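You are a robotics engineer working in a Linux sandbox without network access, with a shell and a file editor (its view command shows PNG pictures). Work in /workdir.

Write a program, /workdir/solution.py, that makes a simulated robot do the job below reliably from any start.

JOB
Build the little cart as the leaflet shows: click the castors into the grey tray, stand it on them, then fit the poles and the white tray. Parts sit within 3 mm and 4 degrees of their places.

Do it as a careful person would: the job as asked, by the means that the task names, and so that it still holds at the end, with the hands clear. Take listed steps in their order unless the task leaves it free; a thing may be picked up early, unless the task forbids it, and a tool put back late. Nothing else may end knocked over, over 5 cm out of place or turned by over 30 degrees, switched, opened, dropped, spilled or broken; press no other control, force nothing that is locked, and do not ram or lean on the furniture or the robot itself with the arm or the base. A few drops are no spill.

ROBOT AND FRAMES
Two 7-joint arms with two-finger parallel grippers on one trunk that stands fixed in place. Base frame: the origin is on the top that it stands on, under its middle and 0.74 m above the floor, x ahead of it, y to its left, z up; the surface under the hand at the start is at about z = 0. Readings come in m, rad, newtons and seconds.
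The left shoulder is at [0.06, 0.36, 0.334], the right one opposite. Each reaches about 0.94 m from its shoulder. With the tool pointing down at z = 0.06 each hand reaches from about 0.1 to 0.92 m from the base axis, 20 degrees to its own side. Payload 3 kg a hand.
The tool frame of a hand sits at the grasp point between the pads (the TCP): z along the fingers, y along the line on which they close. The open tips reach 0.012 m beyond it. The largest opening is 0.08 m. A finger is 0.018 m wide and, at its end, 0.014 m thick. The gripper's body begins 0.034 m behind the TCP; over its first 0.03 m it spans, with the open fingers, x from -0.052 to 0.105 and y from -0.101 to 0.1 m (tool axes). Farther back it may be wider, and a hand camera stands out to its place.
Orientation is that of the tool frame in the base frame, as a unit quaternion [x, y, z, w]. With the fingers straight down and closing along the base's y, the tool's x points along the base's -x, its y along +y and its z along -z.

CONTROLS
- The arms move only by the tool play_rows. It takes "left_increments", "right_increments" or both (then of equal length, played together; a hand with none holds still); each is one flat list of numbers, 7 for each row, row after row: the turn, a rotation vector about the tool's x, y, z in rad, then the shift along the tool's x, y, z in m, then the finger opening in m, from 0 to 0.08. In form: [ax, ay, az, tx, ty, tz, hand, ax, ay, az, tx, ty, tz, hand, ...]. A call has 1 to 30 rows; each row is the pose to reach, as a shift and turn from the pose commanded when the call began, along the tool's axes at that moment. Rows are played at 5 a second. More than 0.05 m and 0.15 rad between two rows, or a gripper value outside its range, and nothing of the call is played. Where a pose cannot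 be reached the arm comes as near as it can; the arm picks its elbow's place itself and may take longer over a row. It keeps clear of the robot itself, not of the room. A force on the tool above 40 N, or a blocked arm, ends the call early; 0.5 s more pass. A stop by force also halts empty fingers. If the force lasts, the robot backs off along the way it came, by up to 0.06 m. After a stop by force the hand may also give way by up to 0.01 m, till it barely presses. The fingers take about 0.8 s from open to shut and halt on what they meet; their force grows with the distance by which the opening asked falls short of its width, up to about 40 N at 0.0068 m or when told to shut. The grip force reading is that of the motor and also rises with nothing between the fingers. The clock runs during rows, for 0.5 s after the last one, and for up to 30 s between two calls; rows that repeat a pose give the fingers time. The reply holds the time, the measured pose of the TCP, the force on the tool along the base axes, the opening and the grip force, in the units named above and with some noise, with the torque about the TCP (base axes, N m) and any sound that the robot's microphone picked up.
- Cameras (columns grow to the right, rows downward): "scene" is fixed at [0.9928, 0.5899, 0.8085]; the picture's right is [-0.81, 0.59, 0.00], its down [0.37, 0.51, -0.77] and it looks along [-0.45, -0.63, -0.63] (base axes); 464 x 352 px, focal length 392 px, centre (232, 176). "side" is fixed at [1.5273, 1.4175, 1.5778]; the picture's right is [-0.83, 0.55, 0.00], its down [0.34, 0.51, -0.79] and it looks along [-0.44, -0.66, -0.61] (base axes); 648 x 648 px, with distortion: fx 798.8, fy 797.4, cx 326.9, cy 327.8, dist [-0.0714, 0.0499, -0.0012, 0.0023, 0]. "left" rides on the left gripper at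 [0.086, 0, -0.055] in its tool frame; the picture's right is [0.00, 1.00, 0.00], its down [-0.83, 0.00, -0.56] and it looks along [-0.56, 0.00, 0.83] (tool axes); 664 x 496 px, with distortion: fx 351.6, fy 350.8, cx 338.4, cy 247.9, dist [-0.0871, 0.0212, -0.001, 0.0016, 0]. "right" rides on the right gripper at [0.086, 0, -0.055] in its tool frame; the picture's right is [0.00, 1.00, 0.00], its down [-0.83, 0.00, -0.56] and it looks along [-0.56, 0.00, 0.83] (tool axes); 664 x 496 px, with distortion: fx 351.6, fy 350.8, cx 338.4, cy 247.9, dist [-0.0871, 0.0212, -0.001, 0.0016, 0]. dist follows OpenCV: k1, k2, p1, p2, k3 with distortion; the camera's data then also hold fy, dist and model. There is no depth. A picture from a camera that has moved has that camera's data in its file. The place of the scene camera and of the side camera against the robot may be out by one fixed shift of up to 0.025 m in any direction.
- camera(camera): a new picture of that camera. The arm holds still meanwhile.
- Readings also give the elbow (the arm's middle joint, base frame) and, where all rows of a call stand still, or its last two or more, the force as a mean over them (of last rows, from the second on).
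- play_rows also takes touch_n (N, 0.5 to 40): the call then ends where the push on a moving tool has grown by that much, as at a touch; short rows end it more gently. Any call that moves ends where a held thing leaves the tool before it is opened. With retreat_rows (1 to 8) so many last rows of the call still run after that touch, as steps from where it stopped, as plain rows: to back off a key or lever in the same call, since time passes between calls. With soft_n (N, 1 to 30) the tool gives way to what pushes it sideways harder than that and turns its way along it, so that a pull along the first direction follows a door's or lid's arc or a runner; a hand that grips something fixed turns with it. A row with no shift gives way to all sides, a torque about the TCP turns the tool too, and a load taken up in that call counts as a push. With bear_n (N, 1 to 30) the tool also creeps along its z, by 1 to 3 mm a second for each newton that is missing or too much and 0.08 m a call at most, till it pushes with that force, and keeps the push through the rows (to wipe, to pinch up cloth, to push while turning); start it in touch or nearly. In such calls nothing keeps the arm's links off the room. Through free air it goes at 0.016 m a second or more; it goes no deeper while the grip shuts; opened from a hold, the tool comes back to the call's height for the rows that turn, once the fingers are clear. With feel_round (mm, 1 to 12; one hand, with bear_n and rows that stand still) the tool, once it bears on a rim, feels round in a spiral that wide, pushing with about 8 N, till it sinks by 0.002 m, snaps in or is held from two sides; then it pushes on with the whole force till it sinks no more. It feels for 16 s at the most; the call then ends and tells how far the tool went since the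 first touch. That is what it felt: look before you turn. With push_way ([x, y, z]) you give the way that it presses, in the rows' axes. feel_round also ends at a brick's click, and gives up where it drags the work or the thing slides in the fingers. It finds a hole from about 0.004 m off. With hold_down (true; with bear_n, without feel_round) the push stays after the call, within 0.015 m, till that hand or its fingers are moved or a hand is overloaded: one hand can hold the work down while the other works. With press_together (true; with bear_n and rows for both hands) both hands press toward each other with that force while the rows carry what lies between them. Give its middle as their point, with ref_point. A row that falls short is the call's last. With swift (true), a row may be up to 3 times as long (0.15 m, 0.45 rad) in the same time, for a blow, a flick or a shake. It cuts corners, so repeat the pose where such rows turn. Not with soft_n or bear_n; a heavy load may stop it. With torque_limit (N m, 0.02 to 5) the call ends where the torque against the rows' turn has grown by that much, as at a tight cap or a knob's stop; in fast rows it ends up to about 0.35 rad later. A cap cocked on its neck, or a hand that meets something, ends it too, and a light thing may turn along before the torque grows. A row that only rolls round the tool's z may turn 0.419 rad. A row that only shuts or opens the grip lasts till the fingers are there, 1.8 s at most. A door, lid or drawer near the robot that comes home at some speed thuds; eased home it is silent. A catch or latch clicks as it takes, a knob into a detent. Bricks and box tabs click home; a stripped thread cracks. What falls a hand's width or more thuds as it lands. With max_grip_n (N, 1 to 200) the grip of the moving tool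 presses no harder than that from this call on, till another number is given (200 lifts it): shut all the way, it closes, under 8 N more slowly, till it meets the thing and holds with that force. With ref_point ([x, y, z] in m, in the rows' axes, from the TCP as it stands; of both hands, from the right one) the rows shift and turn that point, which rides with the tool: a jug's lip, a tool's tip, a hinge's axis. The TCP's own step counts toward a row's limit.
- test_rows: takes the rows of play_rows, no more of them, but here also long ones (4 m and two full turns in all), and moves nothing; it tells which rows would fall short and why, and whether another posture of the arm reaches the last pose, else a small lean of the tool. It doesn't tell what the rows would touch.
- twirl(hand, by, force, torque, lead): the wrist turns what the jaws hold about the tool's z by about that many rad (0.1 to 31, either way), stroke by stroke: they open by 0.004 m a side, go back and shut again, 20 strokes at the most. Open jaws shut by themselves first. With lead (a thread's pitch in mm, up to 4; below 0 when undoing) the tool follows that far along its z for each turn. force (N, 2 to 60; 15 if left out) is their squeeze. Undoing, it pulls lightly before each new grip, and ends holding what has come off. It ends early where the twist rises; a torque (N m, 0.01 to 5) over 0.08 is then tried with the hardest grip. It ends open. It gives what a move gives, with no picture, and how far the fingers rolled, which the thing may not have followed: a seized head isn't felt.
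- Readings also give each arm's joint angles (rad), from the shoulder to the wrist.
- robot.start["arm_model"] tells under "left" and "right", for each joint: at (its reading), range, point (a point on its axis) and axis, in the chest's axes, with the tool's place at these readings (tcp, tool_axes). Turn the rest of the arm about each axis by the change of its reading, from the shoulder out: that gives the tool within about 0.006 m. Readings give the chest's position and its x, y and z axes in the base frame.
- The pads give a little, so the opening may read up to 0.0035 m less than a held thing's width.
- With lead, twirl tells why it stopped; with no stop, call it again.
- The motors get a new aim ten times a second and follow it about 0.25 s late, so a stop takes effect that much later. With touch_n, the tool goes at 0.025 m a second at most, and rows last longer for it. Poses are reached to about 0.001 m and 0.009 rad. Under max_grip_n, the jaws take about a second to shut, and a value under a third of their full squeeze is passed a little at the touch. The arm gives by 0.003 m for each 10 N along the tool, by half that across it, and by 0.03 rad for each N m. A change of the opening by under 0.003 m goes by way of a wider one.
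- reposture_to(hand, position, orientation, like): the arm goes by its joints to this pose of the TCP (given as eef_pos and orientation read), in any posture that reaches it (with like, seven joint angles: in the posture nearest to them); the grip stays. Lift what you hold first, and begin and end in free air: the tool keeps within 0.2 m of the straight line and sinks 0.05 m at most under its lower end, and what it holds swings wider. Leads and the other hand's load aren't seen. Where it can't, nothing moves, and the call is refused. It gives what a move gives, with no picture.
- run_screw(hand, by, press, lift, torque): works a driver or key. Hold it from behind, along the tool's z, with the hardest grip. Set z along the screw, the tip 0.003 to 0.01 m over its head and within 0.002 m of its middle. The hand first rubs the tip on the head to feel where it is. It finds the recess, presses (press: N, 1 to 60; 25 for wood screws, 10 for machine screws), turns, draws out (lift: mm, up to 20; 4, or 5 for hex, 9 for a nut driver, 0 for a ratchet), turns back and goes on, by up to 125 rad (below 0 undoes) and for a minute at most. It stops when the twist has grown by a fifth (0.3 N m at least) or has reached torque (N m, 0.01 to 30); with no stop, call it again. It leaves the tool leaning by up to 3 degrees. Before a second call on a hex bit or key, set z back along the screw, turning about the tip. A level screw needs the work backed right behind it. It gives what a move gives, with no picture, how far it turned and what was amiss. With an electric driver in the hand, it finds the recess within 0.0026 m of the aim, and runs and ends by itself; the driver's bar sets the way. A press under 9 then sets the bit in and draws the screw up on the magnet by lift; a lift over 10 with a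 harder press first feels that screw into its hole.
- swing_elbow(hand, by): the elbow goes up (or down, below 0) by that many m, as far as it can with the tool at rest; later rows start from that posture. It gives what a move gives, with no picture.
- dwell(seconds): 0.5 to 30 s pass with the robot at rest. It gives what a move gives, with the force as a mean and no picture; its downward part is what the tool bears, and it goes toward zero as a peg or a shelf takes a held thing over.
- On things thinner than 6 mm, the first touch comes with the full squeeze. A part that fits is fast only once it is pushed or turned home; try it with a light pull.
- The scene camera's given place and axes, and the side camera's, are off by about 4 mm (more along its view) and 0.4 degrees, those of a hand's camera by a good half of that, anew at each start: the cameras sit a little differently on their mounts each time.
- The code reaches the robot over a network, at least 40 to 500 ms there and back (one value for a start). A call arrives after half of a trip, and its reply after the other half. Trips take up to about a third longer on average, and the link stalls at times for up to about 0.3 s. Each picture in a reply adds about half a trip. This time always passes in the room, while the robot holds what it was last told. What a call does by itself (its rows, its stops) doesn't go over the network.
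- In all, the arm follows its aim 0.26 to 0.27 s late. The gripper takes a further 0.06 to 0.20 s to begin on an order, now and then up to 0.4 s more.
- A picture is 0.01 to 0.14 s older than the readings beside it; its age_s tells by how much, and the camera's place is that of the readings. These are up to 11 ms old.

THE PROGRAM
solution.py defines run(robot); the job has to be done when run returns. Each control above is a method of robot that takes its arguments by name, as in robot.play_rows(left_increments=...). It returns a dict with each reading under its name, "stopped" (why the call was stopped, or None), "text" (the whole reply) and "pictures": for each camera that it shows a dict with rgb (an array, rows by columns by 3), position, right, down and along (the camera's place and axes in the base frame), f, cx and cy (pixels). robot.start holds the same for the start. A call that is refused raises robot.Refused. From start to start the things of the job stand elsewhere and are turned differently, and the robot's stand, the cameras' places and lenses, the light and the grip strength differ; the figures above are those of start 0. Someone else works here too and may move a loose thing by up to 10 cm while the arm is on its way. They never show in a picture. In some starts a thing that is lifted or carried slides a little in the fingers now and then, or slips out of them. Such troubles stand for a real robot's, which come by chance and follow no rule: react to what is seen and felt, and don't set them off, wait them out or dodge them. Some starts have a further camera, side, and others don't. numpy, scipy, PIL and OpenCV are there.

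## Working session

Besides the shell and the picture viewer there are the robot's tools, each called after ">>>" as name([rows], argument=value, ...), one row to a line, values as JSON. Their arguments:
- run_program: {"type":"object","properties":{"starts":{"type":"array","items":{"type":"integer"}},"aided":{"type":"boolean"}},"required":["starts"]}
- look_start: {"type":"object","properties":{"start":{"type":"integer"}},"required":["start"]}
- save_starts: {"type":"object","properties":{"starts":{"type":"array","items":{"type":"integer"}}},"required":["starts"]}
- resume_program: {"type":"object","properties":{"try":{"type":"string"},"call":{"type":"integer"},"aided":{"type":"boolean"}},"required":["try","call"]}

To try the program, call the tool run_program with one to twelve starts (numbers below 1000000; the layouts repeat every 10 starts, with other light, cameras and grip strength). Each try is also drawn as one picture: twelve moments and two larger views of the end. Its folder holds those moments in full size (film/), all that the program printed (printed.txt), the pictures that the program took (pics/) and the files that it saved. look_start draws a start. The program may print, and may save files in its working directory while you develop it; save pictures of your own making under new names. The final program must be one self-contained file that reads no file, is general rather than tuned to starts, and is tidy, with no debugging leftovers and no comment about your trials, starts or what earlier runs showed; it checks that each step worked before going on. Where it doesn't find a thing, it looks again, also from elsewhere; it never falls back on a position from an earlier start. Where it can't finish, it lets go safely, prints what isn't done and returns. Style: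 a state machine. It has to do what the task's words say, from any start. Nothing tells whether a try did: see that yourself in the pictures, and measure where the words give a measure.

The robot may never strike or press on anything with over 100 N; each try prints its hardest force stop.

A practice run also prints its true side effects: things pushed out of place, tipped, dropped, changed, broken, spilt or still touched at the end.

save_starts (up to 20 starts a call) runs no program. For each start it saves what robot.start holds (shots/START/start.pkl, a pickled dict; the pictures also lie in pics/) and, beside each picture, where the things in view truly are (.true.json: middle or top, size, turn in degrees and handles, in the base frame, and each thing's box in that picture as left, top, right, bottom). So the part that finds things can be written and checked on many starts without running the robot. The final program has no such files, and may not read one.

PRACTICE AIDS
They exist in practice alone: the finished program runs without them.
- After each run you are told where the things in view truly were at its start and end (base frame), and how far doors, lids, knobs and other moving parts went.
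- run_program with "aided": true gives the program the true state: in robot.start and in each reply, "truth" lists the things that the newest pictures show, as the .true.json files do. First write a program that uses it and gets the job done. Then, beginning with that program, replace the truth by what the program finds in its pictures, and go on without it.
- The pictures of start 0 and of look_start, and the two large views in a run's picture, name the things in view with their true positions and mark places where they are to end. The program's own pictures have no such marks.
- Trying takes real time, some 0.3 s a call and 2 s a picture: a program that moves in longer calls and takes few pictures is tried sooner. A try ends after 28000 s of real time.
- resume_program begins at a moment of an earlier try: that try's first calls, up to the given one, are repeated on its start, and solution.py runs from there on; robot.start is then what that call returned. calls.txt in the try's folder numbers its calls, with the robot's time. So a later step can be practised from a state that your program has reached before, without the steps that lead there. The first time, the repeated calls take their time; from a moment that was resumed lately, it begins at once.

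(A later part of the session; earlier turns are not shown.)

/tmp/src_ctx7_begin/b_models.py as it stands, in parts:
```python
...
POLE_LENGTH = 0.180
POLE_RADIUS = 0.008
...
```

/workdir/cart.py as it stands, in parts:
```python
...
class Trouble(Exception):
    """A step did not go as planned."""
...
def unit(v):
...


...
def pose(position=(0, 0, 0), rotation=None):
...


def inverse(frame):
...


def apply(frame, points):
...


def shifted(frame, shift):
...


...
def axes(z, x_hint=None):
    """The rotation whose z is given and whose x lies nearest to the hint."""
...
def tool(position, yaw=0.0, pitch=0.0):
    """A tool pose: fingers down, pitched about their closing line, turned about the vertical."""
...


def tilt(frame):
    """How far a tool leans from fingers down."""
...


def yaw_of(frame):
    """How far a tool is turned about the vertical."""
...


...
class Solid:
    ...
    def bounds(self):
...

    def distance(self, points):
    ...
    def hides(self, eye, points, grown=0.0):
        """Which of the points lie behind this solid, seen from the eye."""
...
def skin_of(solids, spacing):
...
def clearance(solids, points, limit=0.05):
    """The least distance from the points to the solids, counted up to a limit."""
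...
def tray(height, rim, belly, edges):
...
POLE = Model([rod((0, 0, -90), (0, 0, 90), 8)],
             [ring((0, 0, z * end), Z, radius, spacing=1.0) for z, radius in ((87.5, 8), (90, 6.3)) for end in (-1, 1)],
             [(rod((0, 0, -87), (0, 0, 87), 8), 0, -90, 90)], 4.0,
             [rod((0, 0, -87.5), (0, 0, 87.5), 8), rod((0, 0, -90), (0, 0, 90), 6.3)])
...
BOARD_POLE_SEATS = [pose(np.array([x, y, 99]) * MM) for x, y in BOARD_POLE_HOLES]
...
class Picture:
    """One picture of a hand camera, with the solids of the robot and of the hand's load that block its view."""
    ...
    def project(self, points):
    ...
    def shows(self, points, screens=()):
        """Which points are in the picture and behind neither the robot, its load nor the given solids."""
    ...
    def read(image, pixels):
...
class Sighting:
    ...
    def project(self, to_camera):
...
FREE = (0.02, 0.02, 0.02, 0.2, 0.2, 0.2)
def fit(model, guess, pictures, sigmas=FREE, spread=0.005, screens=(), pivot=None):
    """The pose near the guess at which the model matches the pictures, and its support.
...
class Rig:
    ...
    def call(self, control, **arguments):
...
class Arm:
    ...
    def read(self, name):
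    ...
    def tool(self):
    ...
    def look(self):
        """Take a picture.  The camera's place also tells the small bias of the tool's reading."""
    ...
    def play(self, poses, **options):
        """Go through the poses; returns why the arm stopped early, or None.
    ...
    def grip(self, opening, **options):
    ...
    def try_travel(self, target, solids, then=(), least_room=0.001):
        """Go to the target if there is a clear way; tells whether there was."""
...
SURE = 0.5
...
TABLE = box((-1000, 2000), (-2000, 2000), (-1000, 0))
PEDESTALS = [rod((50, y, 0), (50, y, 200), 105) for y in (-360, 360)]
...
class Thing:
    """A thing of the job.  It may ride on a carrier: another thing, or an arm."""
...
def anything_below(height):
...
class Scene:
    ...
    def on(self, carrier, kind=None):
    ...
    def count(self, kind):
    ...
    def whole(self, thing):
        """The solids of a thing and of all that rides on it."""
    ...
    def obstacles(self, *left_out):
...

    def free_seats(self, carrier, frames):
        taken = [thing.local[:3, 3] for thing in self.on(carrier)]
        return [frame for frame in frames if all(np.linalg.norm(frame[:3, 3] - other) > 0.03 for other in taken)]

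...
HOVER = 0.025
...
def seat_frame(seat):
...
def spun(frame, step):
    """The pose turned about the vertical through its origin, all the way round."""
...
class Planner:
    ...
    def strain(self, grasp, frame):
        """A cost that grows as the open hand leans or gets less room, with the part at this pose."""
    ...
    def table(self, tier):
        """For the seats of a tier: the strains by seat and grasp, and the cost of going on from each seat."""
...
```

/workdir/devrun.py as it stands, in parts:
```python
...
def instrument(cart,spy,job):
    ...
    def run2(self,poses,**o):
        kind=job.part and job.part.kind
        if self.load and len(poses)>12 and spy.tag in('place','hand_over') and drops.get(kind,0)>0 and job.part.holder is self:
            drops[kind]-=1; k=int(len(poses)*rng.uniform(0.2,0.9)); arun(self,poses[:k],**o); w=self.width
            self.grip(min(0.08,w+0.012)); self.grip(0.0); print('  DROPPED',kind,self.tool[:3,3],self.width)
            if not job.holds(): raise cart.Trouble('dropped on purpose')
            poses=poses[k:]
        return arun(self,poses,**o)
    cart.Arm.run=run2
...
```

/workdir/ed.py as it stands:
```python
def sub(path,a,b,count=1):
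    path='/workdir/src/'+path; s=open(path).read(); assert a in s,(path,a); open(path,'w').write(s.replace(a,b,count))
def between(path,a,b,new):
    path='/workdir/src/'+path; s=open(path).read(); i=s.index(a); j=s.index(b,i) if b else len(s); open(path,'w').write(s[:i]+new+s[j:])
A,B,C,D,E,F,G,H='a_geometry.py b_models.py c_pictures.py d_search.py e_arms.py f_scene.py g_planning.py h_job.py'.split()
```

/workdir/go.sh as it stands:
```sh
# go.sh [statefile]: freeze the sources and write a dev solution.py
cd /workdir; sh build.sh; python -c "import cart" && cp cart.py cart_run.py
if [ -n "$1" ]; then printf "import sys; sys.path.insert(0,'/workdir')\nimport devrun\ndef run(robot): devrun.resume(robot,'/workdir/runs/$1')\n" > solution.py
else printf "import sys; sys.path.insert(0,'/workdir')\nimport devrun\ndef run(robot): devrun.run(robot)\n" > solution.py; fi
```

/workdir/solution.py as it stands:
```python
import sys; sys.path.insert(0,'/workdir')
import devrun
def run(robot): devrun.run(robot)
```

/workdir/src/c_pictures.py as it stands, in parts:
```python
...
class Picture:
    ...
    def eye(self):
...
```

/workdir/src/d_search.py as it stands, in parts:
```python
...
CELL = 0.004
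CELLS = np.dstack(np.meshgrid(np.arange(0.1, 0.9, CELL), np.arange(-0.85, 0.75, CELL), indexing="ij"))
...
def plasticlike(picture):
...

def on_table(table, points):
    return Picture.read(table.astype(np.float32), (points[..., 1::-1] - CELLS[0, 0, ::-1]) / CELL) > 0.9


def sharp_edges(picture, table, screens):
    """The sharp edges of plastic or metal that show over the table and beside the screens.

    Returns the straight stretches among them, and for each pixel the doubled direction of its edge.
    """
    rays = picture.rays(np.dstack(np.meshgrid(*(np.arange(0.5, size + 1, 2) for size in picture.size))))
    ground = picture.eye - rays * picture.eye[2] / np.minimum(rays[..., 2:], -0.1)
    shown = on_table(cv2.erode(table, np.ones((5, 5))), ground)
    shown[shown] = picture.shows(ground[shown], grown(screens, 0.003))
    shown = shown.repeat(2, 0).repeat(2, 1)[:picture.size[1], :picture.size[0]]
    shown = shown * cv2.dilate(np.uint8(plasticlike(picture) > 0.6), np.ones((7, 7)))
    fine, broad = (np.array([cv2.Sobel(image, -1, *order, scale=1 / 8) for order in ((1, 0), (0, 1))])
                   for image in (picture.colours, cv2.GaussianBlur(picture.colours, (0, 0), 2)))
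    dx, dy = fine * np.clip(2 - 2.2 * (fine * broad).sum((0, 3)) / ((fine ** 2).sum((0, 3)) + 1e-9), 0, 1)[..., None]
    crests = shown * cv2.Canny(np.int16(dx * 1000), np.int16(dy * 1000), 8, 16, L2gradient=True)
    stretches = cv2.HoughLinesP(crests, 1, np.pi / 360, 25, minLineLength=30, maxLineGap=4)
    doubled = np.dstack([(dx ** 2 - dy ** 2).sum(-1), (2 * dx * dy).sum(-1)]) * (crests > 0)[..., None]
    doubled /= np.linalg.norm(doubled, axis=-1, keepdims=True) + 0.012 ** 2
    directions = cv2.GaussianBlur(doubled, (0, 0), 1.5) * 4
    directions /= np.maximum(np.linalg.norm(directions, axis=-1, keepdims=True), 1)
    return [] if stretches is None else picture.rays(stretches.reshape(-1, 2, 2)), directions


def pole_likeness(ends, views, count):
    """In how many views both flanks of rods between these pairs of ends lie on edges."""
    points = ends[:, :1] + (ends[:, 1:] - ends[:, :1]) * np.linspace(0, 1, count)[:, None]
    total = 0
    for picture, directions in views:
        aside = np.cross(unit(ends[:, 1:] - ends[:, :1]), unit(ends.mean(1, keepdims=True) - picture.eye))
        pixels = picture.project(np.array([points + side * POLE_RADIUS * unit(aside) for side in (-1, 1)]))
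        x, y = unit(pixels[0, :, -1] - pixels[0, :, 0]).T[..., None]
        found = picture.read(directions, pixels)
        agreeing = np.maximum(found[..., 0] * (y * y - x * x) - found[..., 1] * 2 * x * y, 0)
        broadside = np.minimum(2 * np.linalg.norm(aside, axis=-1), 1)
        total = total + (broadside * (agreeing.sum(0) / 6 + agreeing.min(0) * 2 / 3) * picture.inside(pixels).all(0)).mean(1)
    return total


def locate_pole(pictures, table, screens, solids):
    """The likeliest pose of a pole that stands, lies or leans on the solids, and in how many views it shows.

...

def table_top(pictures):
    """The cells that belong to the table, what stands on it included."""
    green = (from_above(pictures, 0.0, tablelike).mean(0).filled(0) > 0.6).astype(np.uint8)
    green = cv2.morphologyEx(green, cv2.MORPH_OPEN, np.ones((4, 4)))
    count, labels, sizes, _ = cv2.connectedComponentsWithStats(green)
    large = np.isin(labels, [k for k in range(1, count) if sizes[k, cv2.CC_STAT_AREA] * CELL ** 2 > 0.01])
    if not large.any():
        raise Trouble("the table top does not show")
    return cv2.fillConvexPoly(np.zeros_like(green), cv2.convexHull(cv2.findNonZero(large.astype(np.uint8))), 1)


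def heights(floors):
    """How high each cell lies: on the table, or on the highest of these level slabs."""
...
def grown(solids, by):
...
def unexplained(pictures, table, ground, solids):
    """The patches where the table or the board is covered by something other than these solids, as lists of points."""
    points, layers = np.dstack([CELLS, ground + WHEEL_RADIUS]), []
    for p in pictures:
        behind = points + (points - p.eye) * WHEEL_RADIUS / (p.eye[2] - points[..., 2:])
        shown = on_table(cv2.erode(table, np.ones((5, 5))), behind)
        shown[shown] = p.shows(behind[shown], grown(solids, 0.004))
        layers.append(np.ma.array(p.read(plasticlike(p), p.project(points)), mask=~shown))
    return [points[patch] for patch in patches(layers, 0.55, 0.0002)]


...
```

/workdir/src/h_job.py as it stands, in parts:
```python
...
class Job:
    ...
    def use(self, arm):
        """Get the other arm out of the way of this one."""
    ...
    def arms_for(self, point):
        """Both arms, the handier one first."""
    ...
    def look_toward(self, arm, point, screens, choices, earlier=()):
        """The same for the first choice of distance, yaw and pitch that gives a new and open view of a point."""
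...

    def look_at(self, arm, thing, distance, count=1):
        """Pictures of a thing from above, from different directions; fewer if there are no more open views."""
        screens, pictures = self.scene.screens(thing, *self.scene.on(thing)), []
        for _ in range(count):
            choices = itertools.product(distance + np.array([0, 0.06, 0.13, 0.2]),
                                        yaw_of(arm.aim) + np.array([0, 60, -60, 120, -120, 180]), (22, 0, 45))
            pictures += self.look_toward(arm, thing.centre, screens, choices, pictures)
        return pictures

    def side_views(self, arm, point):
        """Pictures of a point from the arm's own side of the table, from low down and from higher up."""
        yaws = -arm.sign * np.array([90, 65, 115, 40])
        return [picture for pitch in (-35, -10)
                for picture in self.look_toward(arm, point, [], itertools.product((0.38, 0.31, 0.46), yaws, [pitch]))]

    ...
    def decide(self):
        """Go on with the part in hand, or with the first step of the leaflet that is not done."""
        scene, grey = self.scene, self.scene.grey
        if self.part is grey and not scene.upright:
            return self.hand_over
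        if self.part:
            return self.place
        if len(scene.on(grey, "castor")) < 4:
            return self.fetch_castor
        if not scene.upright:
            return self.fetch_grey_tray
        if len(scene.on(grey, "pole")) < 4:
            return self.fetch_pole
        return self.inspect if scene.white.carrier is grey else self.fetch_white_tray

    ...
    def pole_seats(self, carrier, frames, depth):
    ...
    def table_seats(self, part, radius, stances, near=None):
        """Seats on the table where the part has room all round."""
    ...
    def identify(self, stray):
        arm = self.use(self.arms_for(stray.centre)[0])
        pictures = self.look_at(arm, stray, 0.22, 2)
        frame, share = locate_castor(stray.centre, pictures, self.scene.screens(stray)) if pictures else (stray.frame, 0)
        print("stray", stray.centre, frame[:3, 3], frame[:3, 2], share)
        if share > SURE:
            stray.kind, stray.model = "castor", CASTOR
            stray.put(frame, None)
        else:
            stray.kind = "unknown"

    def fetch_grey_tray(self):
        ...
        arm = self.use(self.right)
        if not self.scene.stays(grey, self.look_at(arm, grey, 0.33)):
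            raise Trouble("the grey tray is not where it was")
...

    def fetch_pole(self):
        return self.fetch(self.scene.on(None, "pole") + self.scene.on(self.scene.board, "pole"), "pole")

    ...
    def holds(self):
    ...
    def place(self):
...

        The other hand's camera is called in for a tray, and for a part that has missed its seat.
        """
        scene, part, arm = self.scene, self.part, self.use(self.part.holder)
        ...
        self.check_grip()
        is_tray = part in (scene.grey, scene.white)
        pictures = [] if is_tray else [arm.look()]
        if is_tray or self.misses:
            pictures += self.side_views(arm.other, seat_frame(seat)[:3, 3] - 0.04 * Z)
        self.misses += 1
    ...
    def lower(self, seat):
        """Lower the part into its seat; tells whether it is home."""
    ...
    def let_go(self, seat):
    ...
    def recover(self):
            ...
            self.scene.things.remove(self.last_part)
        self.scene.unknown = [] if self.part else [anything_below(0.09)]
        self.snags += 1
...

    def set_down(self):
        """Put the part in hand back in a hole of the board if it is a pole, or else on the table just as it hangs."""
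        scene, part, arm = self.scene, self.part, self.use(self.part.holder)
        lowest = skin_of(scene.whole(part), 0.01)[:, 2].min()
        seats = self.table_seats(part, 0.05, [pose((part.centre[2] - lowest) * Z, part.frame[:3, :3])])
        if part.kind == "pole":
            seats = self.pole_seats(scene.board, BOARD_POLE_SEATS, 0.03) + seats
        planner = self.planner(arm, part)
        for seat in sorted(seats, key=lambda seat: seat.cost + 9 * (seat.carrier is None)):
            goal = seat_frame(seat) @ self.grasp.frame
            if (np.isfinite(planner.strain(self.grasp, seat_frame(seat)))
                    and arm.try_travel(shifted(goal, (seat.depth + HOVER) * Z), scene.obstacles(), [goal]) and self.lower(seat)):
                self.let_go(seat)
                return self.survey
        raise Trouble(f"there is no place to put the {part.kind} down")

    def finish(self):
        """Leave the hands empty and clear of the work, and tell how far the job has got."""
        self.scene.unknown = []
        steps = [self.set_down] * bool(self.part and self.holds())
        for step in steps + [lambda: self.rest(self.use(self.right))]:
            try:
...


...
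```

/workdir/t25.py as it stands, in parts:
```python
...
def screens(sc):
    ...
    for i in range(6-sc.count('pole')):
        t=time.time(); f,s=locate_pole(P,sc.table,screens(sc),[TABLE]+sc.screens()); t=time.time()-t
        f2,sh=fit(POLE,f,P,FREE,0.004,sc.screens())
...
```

```bash
cd /workdir; python - <<'E'
from ed import *
between(D,'def sharp_edges(','def table_top','''def sharp_edges(picture, table, screens):
    """The sharp edges of plastic or metal that show over the table and beside the screens.

    Returns the rays to the ends of the straight ones, and for each pixel the doubled direction
    of its edge and whether plastic or metal shows there.
    """
    rays = picture.rays(np.dstack(np.meshgrid(*(np.arange(0.5, size + 1, 2) for size in picture.size))))
    ground = picture.eye - rays * picture.eye[2] / np.minimum(rays[..., 2:], -0.1)
    shown = on_table(cv2.erode(table, np.ones((5, 5))), ground)
    shown[shown] = picture.shows(ground[shown], grown(screens, 0.002))
    shown = shown.repeat(2, 0).repeat(2, 1)[:picture.size[1], :picture.size[0]]
    plastic = np.uint8(plasticlike(picture) > 0.5)
    fine, broad = (np.array([cv2.Sobel(image, -1, *order, scale=1 / 8) for order in ((1, 0), (0, 1))])
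                   for image in (picture.colours, cv2.GaussianBlur(picture.colours, (0, 0), 2)))
    dx, dy = fine * np.clip(2 - 2.2 * (fine * broad).sum((0, 3)) / ((fine ** 2).sum((0, 3)) + 1e-9), 0, 1)[..., None]
    crests = cv2.Canny(np.int16(dx * 1000), np.int16(dy * 1000), 8, 16, L2gradient=True)
    crests *= shown * cv2.dilate(plastic, np.ones((7, 7)))
    stretches = cv2.HoughLinesP(crests, 1, np.pi / 360, 25, minLineLength=30, maxLineGap=4)
    doubled = np.dstack([(dx ** 2 - dy ** 2).sum(-1), (2 * dx * dy).sum(-1)]) * (crests > 0)[..., None]
    doubled = 4 * cv2.GaussianBlur(doubled / (np.linalg.norm(doubled, axis=-1, keepdims=True) + 0.012 ** 2), (0, 0), 1.5)
    doubled /= np.maximum(np.linalg.norm(doubled, axis=-1, keepdims=True), 1)
    return [] if stretches is None else picture.rays(stretches.reshape(-1, 2, 2)), np.dstack([doubled, plastic * shown])


def pole_likeness(ends, views, count, floors=()):
    """In how many views rods between these pairs of ends show above the floors, with both flanks on edges."""
    points = ends[:, :1] + (ends[:, 1:] - ends[:, :1]) * np.linspace(0, 1, count)[:, None]
    total = 0
    for picture, edges in views:
        aside = np.cross(unit(ends[:, 1:] - ends[:, :1]), unit(ends.mean(1, keepdims=True) - picture.eye))
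        pixels = picture.project(np.array([points + side * POLE_RADIUS * unit(aside) for side in (-1, 1)]))
        x, y = unit(pixels[0, :, -1] - pixels[0, :, 0]).T[..., None]
        found = picture.read(edges, pixels)
        agreeing = np.maximum(found[..., 0] * (y * y - x * x) - found[..., 1] * 2 * x * y, 0)
        shown = picture.read(edges, pixels.mean(0))[..., 2] * np.minimum(2 * np.linalg.norm(aside, axis=-1), 1)
        for floor in floors:
            shown *= ~floor.hides(picture.eye, points)
        total = total + (shown * (agreeing.sum(0) / 6 + agreeing.min(0) * 2 / 3)).mean(1)
    return total


def locate_pole(pictures, table, screens, floors, solids):
    """The likeliest pose of a pole that stands, lies or leans on the solids, and in how many views it shows.

    Each straight edge is tried as a flank at all heights.  The best rods then climb toward
    poses in which they match better and rest on something.
    """
    found = [sharp_edges(picture, table, screens) for picture in pictures]
    views = [(picture, edges) for picture, (_, edges) in zip(pictures, found)]
    levels = np.array(list(itertools.product(np.arange(POLE_RADIUS, 0.26, 0.007), repeat=2)))[..., None]
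    seeds = []
    for picture, (stretches, _) in zip(pictures, found):
        for rays in stretches:
            flanks = picture.eye + rays * (levels - picture.eye[2]) / np.minimum(rays[:, 2:], -0.1)
            ends = np.vstack([flanks + side * POLE_RADIUS * unit(np.cross(*rays)) for side in (-1, 1)])
            ends = ends[np.linalg.norm(ends[:, 1] - ends[:, 0], axis=1) < POLE_LENGTH + 0.01]
            if len(ends):
                scores = pole_likeness(ends, views, 4, floors)
                seeds.append((scores.max(), ends[scores.argmax()]))
    if not seeds:
        return pose(), 0.0

    def rods(centres, directions):
        return centres[:, None] + unit(directions)[:, None] * np.array([[-0.5], [0.5]]) * POLE_LENGTH

    def merit(ends):
        spine = ends[:, :1] + (ends[:, 1:] - ends[:, :1]) * np.linspace(0.04, 0.96, 24)[:, None]
        gaps = np.min([solid.distance(spine) for solid in solids], axis=(0, 2)) - POLE_RADIUS
        return pole_likeness(ends, views, 24, floors) * np.exp(-np.maximum(np.abs(gaps) - 0.002, 0) / 0.02)

    seeds = np.array([ends for _, ends in sorted(seeds, key=lambda seed: -seed[0])[:24]])
    along = unit(seeds[:, 1] - seeds[:, 0])
    ends = np.vstack([rods(seeds.mean(1) + slide * along, along) for slide in np.arange(-0.08, 0.081, 0.008)])
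    scores, random = merit(ends), np.random.default_rng(0)
    for survivors, size in zip(np.geomspace(100, 4, 24).astype(int), np.geomspace(0.005, 0.001, 24)):
        kept = np.resize(np.argsort(-scores)[:survivors], 100)
        ends, scores = ends[kept], scores[kept]
        tried = ends + random.normal(size=ends.shape) * size
        tried = rods(tried.mean(1), tried[:, 1] - tried[:, 0])
        merits = merit(tried)
        ends[merits > scores], scores = tried[merits > scores], np.maximum(scores, merits)
    first, last = ends[scores.argmax()]
    return pose((first + last) / 2, axes(last - first)), float(scores.max())


''')
E
sed -i 's/screens(sc),\[TABLE\]/screens(sc),[sc.grey.solids[0],sc.white.solids[0]],[TABLE]/' t25.py; python t25.py
```

```text
025_start2 247 [('pol', 'gr'), ('pol', 'bo'), ('pol', 'bo')]
   4.2 1.26 [464. -38. 156.] [-0.    0.01 -1.  ] -> 0.57 [464. -37. 153.] [-0.   -0.03 -1.  ] room -1.1
   4.4 0.73 [559. 323.  29.] [1.   0.08 0.  ] -> 0.4 [558. 322.  26.] [1.   0.08 0.05] room -1.5
   4.6 0.61 [561. -75.  70.] [0. 1. 0.] -> 0.35 [562. -74.  70.] [-0.01  1.   -0.  ] room -1.4
025_start2 269 [('pol', 'gr'), ('pol', 'bo')]
   4.8 0.99 [465. -31. 157.] [ 0. -0. -1.] -> 0.59 [465. -33. 154.] [ 0.01  0.02 -1.  ] room -0.0
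   4.9 0.95 [401.  55. 179.] [ 0.02 -0.14  0.99] -> 0.5 [402.  52. 171.] [ 0.02 -0.09  1.  ] room -8.0
   4.4 0.58 [576. 165.  42.] [-0.99 -0.07  0.14] -> 0.35 [577. 163.  40.] [-0.99 -0.08  0.1 ] room 0.9
   3.4 0.58 [550. -96.  64.] [-0.82  0.58  0.  ] -> 0.26 [548. -94.  61.] [-0.82  0.58 -0.01] room -1.6
025_start2 297 [('pol', 'gr')]
   23.9 3.44 [ 395. -449.   50.] [0.04 0.99 0.11] -> 0.63 [ 395. -447.   51.] [0.03 1.   0.05] room 1.4
   29.4 2.28 [464. -38. 155.] [-0.    0.02 -1.  ] -> 0.51 [464. -36. 153.] [ 0.01 -0.02 -1.  ] room -1.1
   27.9 1.56 [402.  52. 181.] [-0.02 -0.01 -1.  ] -> 0.6 [401.  52. 177.] [ 0.01 -0.   -1.  ] room -2.0
   26.9 1.37 [557. 322.  30.] [1.   0.08 0.01] -> 0.47 [556. 323.  24.] [1.   0.08 0.04] room -1.5
   24.7 1.28 [544. -92.  64.] [-0.82  0.58  0.  ] -> 0.33 [545. -92.  59.] [-0.81  0.58 -0.01] room -1.9
025_start7 374 [('pol', 'gr'), ('pol', 'bo'), ('pol', 'bo')]
   5.5 0.72 [421. -33. 157.] [ 0.06  0.03 -1.  ] -> 0.74 [420. -33. 154.] [-0. -0. -1.] room -0.7
   5.0 0.48 [579. -80.  71.] [0.02 1.   0.  ] -> 0.38 [580. -82.  70.] [0.02 1.   0.02] room -1.5
   4.5 0.41 [475. 293.  28.] [1.   0.05 0.  ] -> 0.54 [476. 291.  24.] [1.   0.07 0.  ] room -1.2
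025_start7 396 [('pol', 'gr'), ('pol', 'bo')]
   5.4 0.97 [ 463. -146.  155.] [-0.   -0.09 -1.  ] -> 0.53 [ 463. -146.  157.] [ 0.   -0.08 -1.  ] room 2.3
   4.7 0.72 [421. -86.  73.] [-0.01  1.   -0.  ] -> 0.32 [421. -87.  72.] [-0.01  1.   -0.  ] room -0.5
   4.3 0.5 [456. 125.  52.] [ 1.    0.07 -0.04] -> 0.47 [456. 125.  54.] [1.   0.07 0.01] room 5.4
   4.4 0.39 [ 533. -194.   96.] [-1.    0.   -0.03] -> 0.37 [ 535. -192.   92.] [-1. -0. -0.] room -5.0
025_start7 426 [('pol', 'gr')]
   23.4 3.56 [ 460. -557.   36.] [0.03 0.93 0.36] -> 0.94 [ 460. -556.   36.] [0.03 0.95 0.32] room -0.6
   22.6 2.59 [ 463. -150.  155.] [-0. -0. -1.] -> 0.69 [ 464. -150.  153.] [ 0. -0. -1.] room -1.1
   19.6 1.36 [421. -33. 157.] [-0.01  0.01  1.  ] -> 0.72 [420. -33. 154.] [0. 0. 1.] room -0.7
   17.9 1.22 [454. 291.  29.] [1.   0.06 0.  ] -> 0.52 [451. 291.  22.] [1.   0.06 0.02] room -1.5
   18.4 1.15 [580. -70.  71.] [ 0.  1. -0.] -> 0.41 [584. -69.  70.] [-0.    1.    0.01] room -1.5
025_start7 426 [('pol', 'gr')]
   17.8 3.53 [ 460. -561.   34.] [0.03 0.94 0.33] -> 0.97 [ 460. -556.   36.] [0.03 0.95 0.32] room -0.5
   16.5 2.22 [ 463. -151.  156.] [-0. -0. -1.] -> 0.74 [ 464. -150.  153.] [ 0. -0. -1.] room -1.1
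   16.5 1.21 [421. -33. 155.] [ 0.   -0.01 -1.  ] -> 0.74 [420. -33. 154.] [-0. -0. -1.] room -0.6
   14.4 0.77 [456. 291.  28.] [1.   0.06 0.  ] -> 0.47 [453. 291.  22.] [1.   0.05 0.04] room -1.5
   14.4 0.75 [450. 132.  43.] [ 1.    0.08 -0.  ] -> 0.43 [446. 128.  38.] [ 1.    0.07 -0.01] room -1.8
```

```bash
cd /workdir; python - <<'E'
from ed import *
sub(D,'''def on_table(table, points):
    return Picture.read(table.astype(np.float32), (points[..., 1::-1] - CELLS[0, 0, ::-1]) / CELL) > 0.9
''','''def under(points, grid):
    """The values of a grid of cells under these points."""
    return Picture.read(grid.astype(np.float32), (points[..., 1::-1] - CELLS[0, 0, ::-1]) / CELL)
''')
sub(D,'on_table(cv2.erode(table, np.ones((5, 5))), ground)','under(ground, cv2.erode(table, np.ones((5, 5)))) > 0.9')
sub(D,'on_table(cv2.erode(table, np.ones((5, 5))), behind)','under(behind, cv2.erode(table, np.ones((5, 5)))) > 0.9')
sub(D,'''    seeds = []
    for picture, (stretches''','''    ground, seeds = heights(floors), []
    for picture, (stretches''')
sub(D,'''            ends = ends[np.linalg.norm(ends[:, 1] - ends[:, 0], axis=1) < POLE_LENGTH + 0.01]
            if len(ends):
                scores = pole_likeness(ends, views, 4, floors)
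''','''            ends = ends[(np.linalg.norm(ends[:, 1] - ends[:, 0], axis=1) < POLE_LENGTH + 0.01)
                        & (ends[..., 2] > under(ends, ground)).all(1)]
            if len(ends):
                scores = pole_likeness(ends, views, 4)
''')
sub(F,'''    def free_seats(self''','''    def guess_pole(self, pictures):
        """The likeliest pose of a loose pole, or None if nothing in the pictures looks like one."""
        known = [thing for thing in self.things if thing.kind not in ("stray", "unknown")]
        solids = [solid for thing in known for solid in thing.solids]
        floors = [self.grey.solids[0], self.white.solids[0]]
        screens = [solid for thing in known if thing is not self.board for solid in thing.solids
                   if solid.bounds[1, 2] > max(floor.bounds[1, 2] for floor in floors if thing.kind != "white tray" or floor is floors[1]) + 0.005]
        frame, likeness = locate_pole(pictures, self.table, screens + [self.leaflet] + PEDESTALS, floors, solids + [TABLE])
        print("pole guess", frame[:3, 3], frame[:3, 2], likeness)
        return frame if likeness > 0.15 * len(pictures) else None

    def free_seats(self''')
E
python - <<'E'
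from ed import *
between(F,'''    def guess_pole(''','''    def free_seats(self''','''    def guess_pole(self, pictures):
        """The likeliest pose of a loose pole, or None if nothing in the pictures looks like one."""
        trays, poles = (self.grey, self.white), [thing for thing in self.things if thing.kind == "pole"]
        rims = [solid for tray in trays for solid in tray.solids if solid.bounds[1, 2] > tray.solids[0].bounds[1, 2]]
        screens = rims + [pole.solids[0] for pole in poles] + [self.leaflet] + PEDESTALS
        solids = [solid for thing in (*trays, *poles, self.board) for solid in thing.solids] + [TABLE]
        frame, likeness = locate_pole(pictures, self.table, screens, [tray.solids[0] for tray in trays], solids)
        print("pole guess", frame[:3, 3], frame[:3, 2], likeness)
        return frame if likeness > 0.15 * len(pictures) else None

    def enter_pole(self, guess, pictures):
        """Enter a loose pole, if the pictures show one about there.  It takes the place of what was not known."""
        vague = [thing for thing in self.things if thing.kind in ("stray", "unknown")]
        frame, share = max((fit(POLE, guess @ pose(slide * Z), pictures, FREE, 0.004, self.screens(*vague))
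                            for slide in np.arange(-0.03, 0.031, 0.01)), key=lambda found: found[1])
        print("pole fit", frame[:3, 3], frame[:3, 2], share)
        if share > SURE:
            pole = Thing("pole", POLE, frame)
            skin = skin_of(pole.solids, 0.01)
            self.things = [pole] + [t for t in self.things if t not in vague or clearance(t.solids, skin) > 0.01]
        return share > SURE

''')
sub(H,'''    def side_views(self''','''    def look_round(self, arm, point, distance):
        """Pictures of a point from above and from four sides."""
        return [picture for yaw in (-60, 30, 120, 210) for picture in self.look_toward(
            arm, point, [], itertools.product((distance, distance + 0.07), (yaw, yaw - 25, yaw + 25), (0, 12)))]

    def side_views(self''')
sub(H,'''            return self.fetch_pole
''','''            return self.fetch_pole if scene.count("pole") >= 4 else self.seek_pole
''')
sub(H,'''    def fetch_pole(self):''','''    def seek_pole(self):
        """Look for a lost pole round whatever is not explained, then in the grey tray, then at the board."""
        scene = self.scene
        places = [thing.centre for thing in scene.things if thing.kind in ("stray", "unknown")]
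        scene.unknown = [anything_below(0.25)]
        for place in places[:2] + [scene.grey.centre, scene.board.centre, scene.white.centre]:
            arm = self.use(self.arms_for(place)[0])
            pictures = self.look_round(arm, place * (1, 1, 0) + 0.06 * Z, 0.42)
            guess = scene.guess_pole(pictures)
            if guess is not None and scene.enter_pole(guess, pictures + self.look_at(arm, guess[:3, 3], 0.28, 2)):
                scene.unknown = []
                return self.decide
        raise Trouble("a pole is not found")

    def fetch_pole(self):''')
sub(H,'''    def look_at(self, arm, thing, distance, count=1):
        """Pictures of a thing from above, from different directions; fewer if there are no more open views."""
        screens, pictures = self.scene.screens(thing, *self.scene.on(thing)), []
''','''    def look_at(self, arm, point, distance, count=1):
        """Pictures of what is at a point, from different directions above it; fewer if there are no more open views."""
        screens, pictures = [solid for solid in self.scene.screens() if solid.distance(point) > 0.015], []
''')
sub(H,'self.look_toward(arm, thing.centre, screens, choices, pictures)','self.look_toward(arm, point, screens, choices, pictures)')
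sub(H,'self.look_at(arm, stray, 0.22, 2)','self.look_at(arm, stray.centre, 0.22, 2)')
sub(H,'self.look_at(arm, grey, 0.33)','self.look_at(arm, grey.centre + 0.04 * Z, 0.29)')
# placing
sub(H,'''        The other hand's camera is called in for a tray, and for a part that has missed its seat.
''','''        The other hand's camera is called in for a tray, for a pole held aslant, and after a miss.
''')
sub(H,'''        is_tray = part in (scene.grey, scene.white)
        pictures = [] if is_tray else [arm.look()]
        if is_tray or self.misses:
''','''        if part.kind == "castor" and seat.carrier is None:
            return self.set_down
        is_tray = part in (scene.grey, scene.white)
        pictures = [] if is_tray else [arm.look()]
        if is_tray or self.misses or part.kind == "pole" and tilt(arm.aim) > 20:
''')
between(H,'''    def set_down(self):''','''    def finish(self):''','''    def set_down(self):
        """Put the part in hand where it can be taken anew: a pole in the board, or else on the table."""
        scene, part, arm = self.scene, self.part, self.use(self.part.holder)
        stances = [frame @ part.local for frame in spun(tool((0, 0, 0), yaw_of(arm.aim)), 45)]
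        skin = apply(inverse(part.frame), skin_of(scene.whole(part), 0.01))
        seats = self.table_seats(part, 0.05, [pose(-(skin @ s[2, :3]).min() * Z, s[:3, :3]) for s in stances])
        seats.sort(key=lambda seat: seat.cost)
        if part.kind == "pole":
            seats = self.pole_seats(scene.board, BOARD_POLE_SEATS, 0.03) + seats
        if self.seat and self.seat.carrier is None and part.kind == "castor":
            seats.insert(0, self.seat)
        planner = self.planner(arm, part)
        for seat in seats:
            goal = seat_frame(seat) @ self.grasp.frame
            if (np.isfinite(planner.strain(self.grasp, seat_frame(seat)))
                    and arm.try_travel(shifted(goal, (seat.depth + HOVER) * Z), scene.obstacles(), [goal]) and self.lower(seat)):
                self.let_go(seat)
                return self.survey
        raise Trouble(f"there is no place to put the {part.kind} down")

''')
sub(H,'''        self.scene.unknown = [] if self.part else [anything_below(0.09)]''','''        self.scene.unknown = [] if self.part else [anything_below(0.09 if self.scene.count("pole") == 4 else 0.25)]''')
s=open('devrun.py').read()
i=s.index("            drops[kind]-=1"); j=s.index("        return arun(self,poses,**o)")
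s=s[:i]+'''            drops[kind]-=1; k=int(len(poses)*rng.uniform(0.25,0.85)); n=max(0,k-20)
            if n: arun(self,poses[:n],**o)
            w=self.width; call=job.rig.call
            def call2(control,**a):
                for key in a:
                    if 'increments' in key: r=np.array(a[key]).reshape(-1,7); r[k-n:,6]=min(0.08,w+0.012); a[key]=r.ravel().tolist()
                return call(control,**a)
            job.rig.call=call2; self.play(poses[n:k+4]); del job.rig.call
            self.grip(min(0.08,w+0.012)); self.grip(0.0); print('  DROPPED',kind,self.tool[:3,3],self.width)
            if not job.holds(): raise cart.Trouble('dropped on purpose')
            poses=poses[k+4:]
'''+s[j:]
open('devrun.py','w').write(s)
E
sh go.sh; grep -n "def table_seats" -A14 src/h_job.py
```

```text
175:    def table_seats(self, part, radius, stances, near=None):
176-        """Seats on the table where the part has room all round."""
177-        left_out = [part] + self.scene.on(part)
178-        near = part.centre if near is None else near
179-        skin = apply(inverse(part.frame), skin_of(self.scene.whole(part), 0.014))
180-        around = [solid for solid in self.scene.obstacles(*left_out) if solid is not TABLE]
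181-        seats = []
182-        for spot, stance in itertools.product(self.scene.clear_spots(radius, near, left_out, 15 if part.kind == 'castor' else 5)[:14], stances):
183-            frame = shifted(stance, [*spot, 0])
184-            room = clearance(around, apply(frame, skin), 0.04)
185-            if room > 0.012:
186-                seats.append(Seat(None, frame, cost=5 * np.linalg.norm(spot - near[:2]) + 30 * (0.04 - room)))
187-        return seats
188-
189-    def planner(self, arm, part):
```

```bash
cd /workdir && wc -l src/*.py && cat go.sh build.sh && cat devrun.py && cat drops setbacks
```

```text
   224 src/a_geometry.py
   201 src/b_models.py
   230 src/c_pictures.py
   257 src/d_search.py
   334 src/e_arms.py
   253 src/f_scene.py
   165 src/g_planning.py
   513 src/h_job.py
  2177 total
# go.sh [statefile]: freeze the sources and write a dev solution.py
cd /workdir; sh build.sh; python -c "import cart" && cp cart.py cart_run.py
if [ -n "$1" ]; then printf "import sys; sys.path.insert(0,'/workdir')\nimport devrun\ndef run(robot): devrun.resume(robot,'/workdir/runs/$1')\n" > solution.py
else printf "import sys; sys.path.insert(0,'/workdir')\nimport devrun\ndef run(robot): devrun.run(robot)\n" > solution.py; fi
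cd /workdir && cat src/*.py > cart.py
"""dev entry: runs cart.Job under the Spy, tracing states and fits into trace.txt"""
import sys; sys.path.insert(0,'/workdir')
from devrig import *
import importlib.util, shutil, traceback, re
def load_cart():
    shutil.copy('/workdir/cart_run.py','cart_used.py')
    spec=importlib.util.spec_from_file_location('cart','cart_used.py'); m=importlib.util.module_from_spec(spec); sys.modules['cart']=m; spec.loader.exec_module(m); return m
STATES='set_down survey calibrate_cameras fetch_castor fetch_grey_tray fetch_pole fetch_white_tray hand_over place inspect press_white_tray recover finish seek_pole seek_castor'.split()
MODELS='GREY_BELLY_UP GREY_UPRIGHT WHITE_UPRIGHT BOARD CASTOR POLE STRAY ANY_POLE'.split()
def relink(cart,job):
    sc=job.scene
    for t in sc.things+[sc.grey,sc.white,sc.board]:
        for n in MODELS:
            m=getattr(cart,n,None)
            if m and getattr(t.model,'name',None)==n: t.model=m
def instrument(cart,spy,job):
    t0=time.time(); cart.Job.MOST_SETBACKS=int(open('/workdir/setbacks').read())
    for n in MODELS:
        if hasattr(cart,n): getattr(cart,n).name=n
    def wrap(name):
        f=getattr(cart.Job,name)
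        def g(self):
            spy.tag=name; print(f'== {name} call {spy.calls} pic {spy.n} t {spy.rd["t"]:.0f} real {time.time()-t0:.0f} cpu {time.process_time():.0f}',flush=True)
            rig=job.rig; r=rig.robot; rd=rig.reading; rig.robot=None; rig.reading={k:v for k,v in rd.items() if k!='pictures'}
            ov=job.overview; job.overview=ov if name=='calibrate_cameras' else []; pickle.dump((name,job),open(f"state{spy.calls}.pkl","wb")); job.overview=ov; rig.robot=r; rig.reading=rd
            return f(self)
        g.__name__=name; setattr(cart.Job,name,g)
    for n in STATES:
        if hasattr(cart.Job,n): wrap(n)
    cf=cart.Scene.confirm; fit=cart.fit; last=[]
    def fit2(*a,**k):
        r=fit(*a,**k); last.append(round(r[1],2)); return r
    cart.fit=fit2
    def confirm(self,thing,pictures,*a,**k):
        last.clear(); b=thing.frame; r=cf(self,thing,pictures,*a,**k); d,ang=cart.gap_between(b,thing.frame)
        if spy.tag not in('survey','calibrate_cameras') or thing.kind not in('pole','castor'): print(f'    fit {thing.kind} pic{spy.n-1} {last} moved {d*1000:.1f} {ang:.1f} -> {desc(thing.frame)}')
        return r
    cart.Scene.confirm=confirm
    up=cart.Scene.update
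    def update(self,pictures):
        up(self,pictures); print('    things',' '.join(f"{t.kind[:3]}@{getattr(t.carrier,'kind',getattr(t.carrier,'side','-'))[:2]}"+(f'{np.round(t.centre*1000)}' if t.carrier is None else '') for t in self.things))
    cart.Scene.update=update
    import json; drops=json.load(open('/workdir/drops')); rng=np.random.default_rng(int(abs(spy.start['right_eef_pos'][0]*1e4+spy.start['right_wrist_force'][0]*10))+drops.get('seed',0)); arun=cart.Arm.run; dropped=[]
    def run2(self,poses,**o):
        kind=job.part and job.part.kind
        if self.load and len(poses)>12 and spy.tag in('place','hand_over') and drops.get(kind,0)>0 and job.part.holder is self:
            drops[kind]-=1; k=int(len(poses)*rng.uniform(0.25,0.85)); n=max(0,k-20)
            if n: arun(self,poses[:n],**o)
            w=self.width; call=job.rig.call
            def call2(control,**a):
                for key in a:
                    if 'increments' in key: r=np.array(a[key]).reshape(-1,7); r[k-n:,6]=min(0.08,w+0.012); a[key]=r.ravel().tolist()
                return call(control,**a)
            job.rig.call=call2; self.play(poses[n:k+4]); del job.rig.call
            self.grip(min(0.08,w+0.012)); self.grip(0.0); print('  DROPPED',kind,self.tool[:3,3],self.width)
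            if not job.holds(): raise cart.Trouble('dropped on purpose')
            poses=poses[k+4:]
        return arun(self,poses,**o)
    cart.Arm.run=run2
def traced(spy,f):
    out=sys.stdout; sys.stdout=open('trace.txt','w',buffering=1)
    try: f()
    except Exception: traceback.print_exc(file=sys.stdout); print('CRASH')
    sys.stdout.close(); sys.stdout=out
    lines=open('trace.txt').read().split('\n')
    bad=[l[:90] for l in lines if re.match(r'^[a-z_]+: |The cart|Not done|CRASH|\w+Error',l)]
    print('; '.join(bad[:7]+bad[7:][-2:]), '| t',spy.rd['t'],'calls',spy.calls)
def run(robot):
    cart=load_cart(); spy=Spy(robot,False); job=cart.Job(spy); instrument(cart,spy,job); traced(spy,job.run)
def resume(robot,path,hook=None):
    cart=load_cart(); spy=Spy(robot,False); name,job=pickle.load(open(path,'rb')); job.rig.robot=spy; job.rig.call('dwell',seconds=0.5)
    spy.calls=int(re.findall(r'state(\d+)',path)[0])+1
    relink(cart,job); instrument(cart,spy,job)
    def go():
        n=(hook(cart,job) if hook else None) or name
        job.run(getattr(job,n))
    traced(spy,go)
{}
8
```

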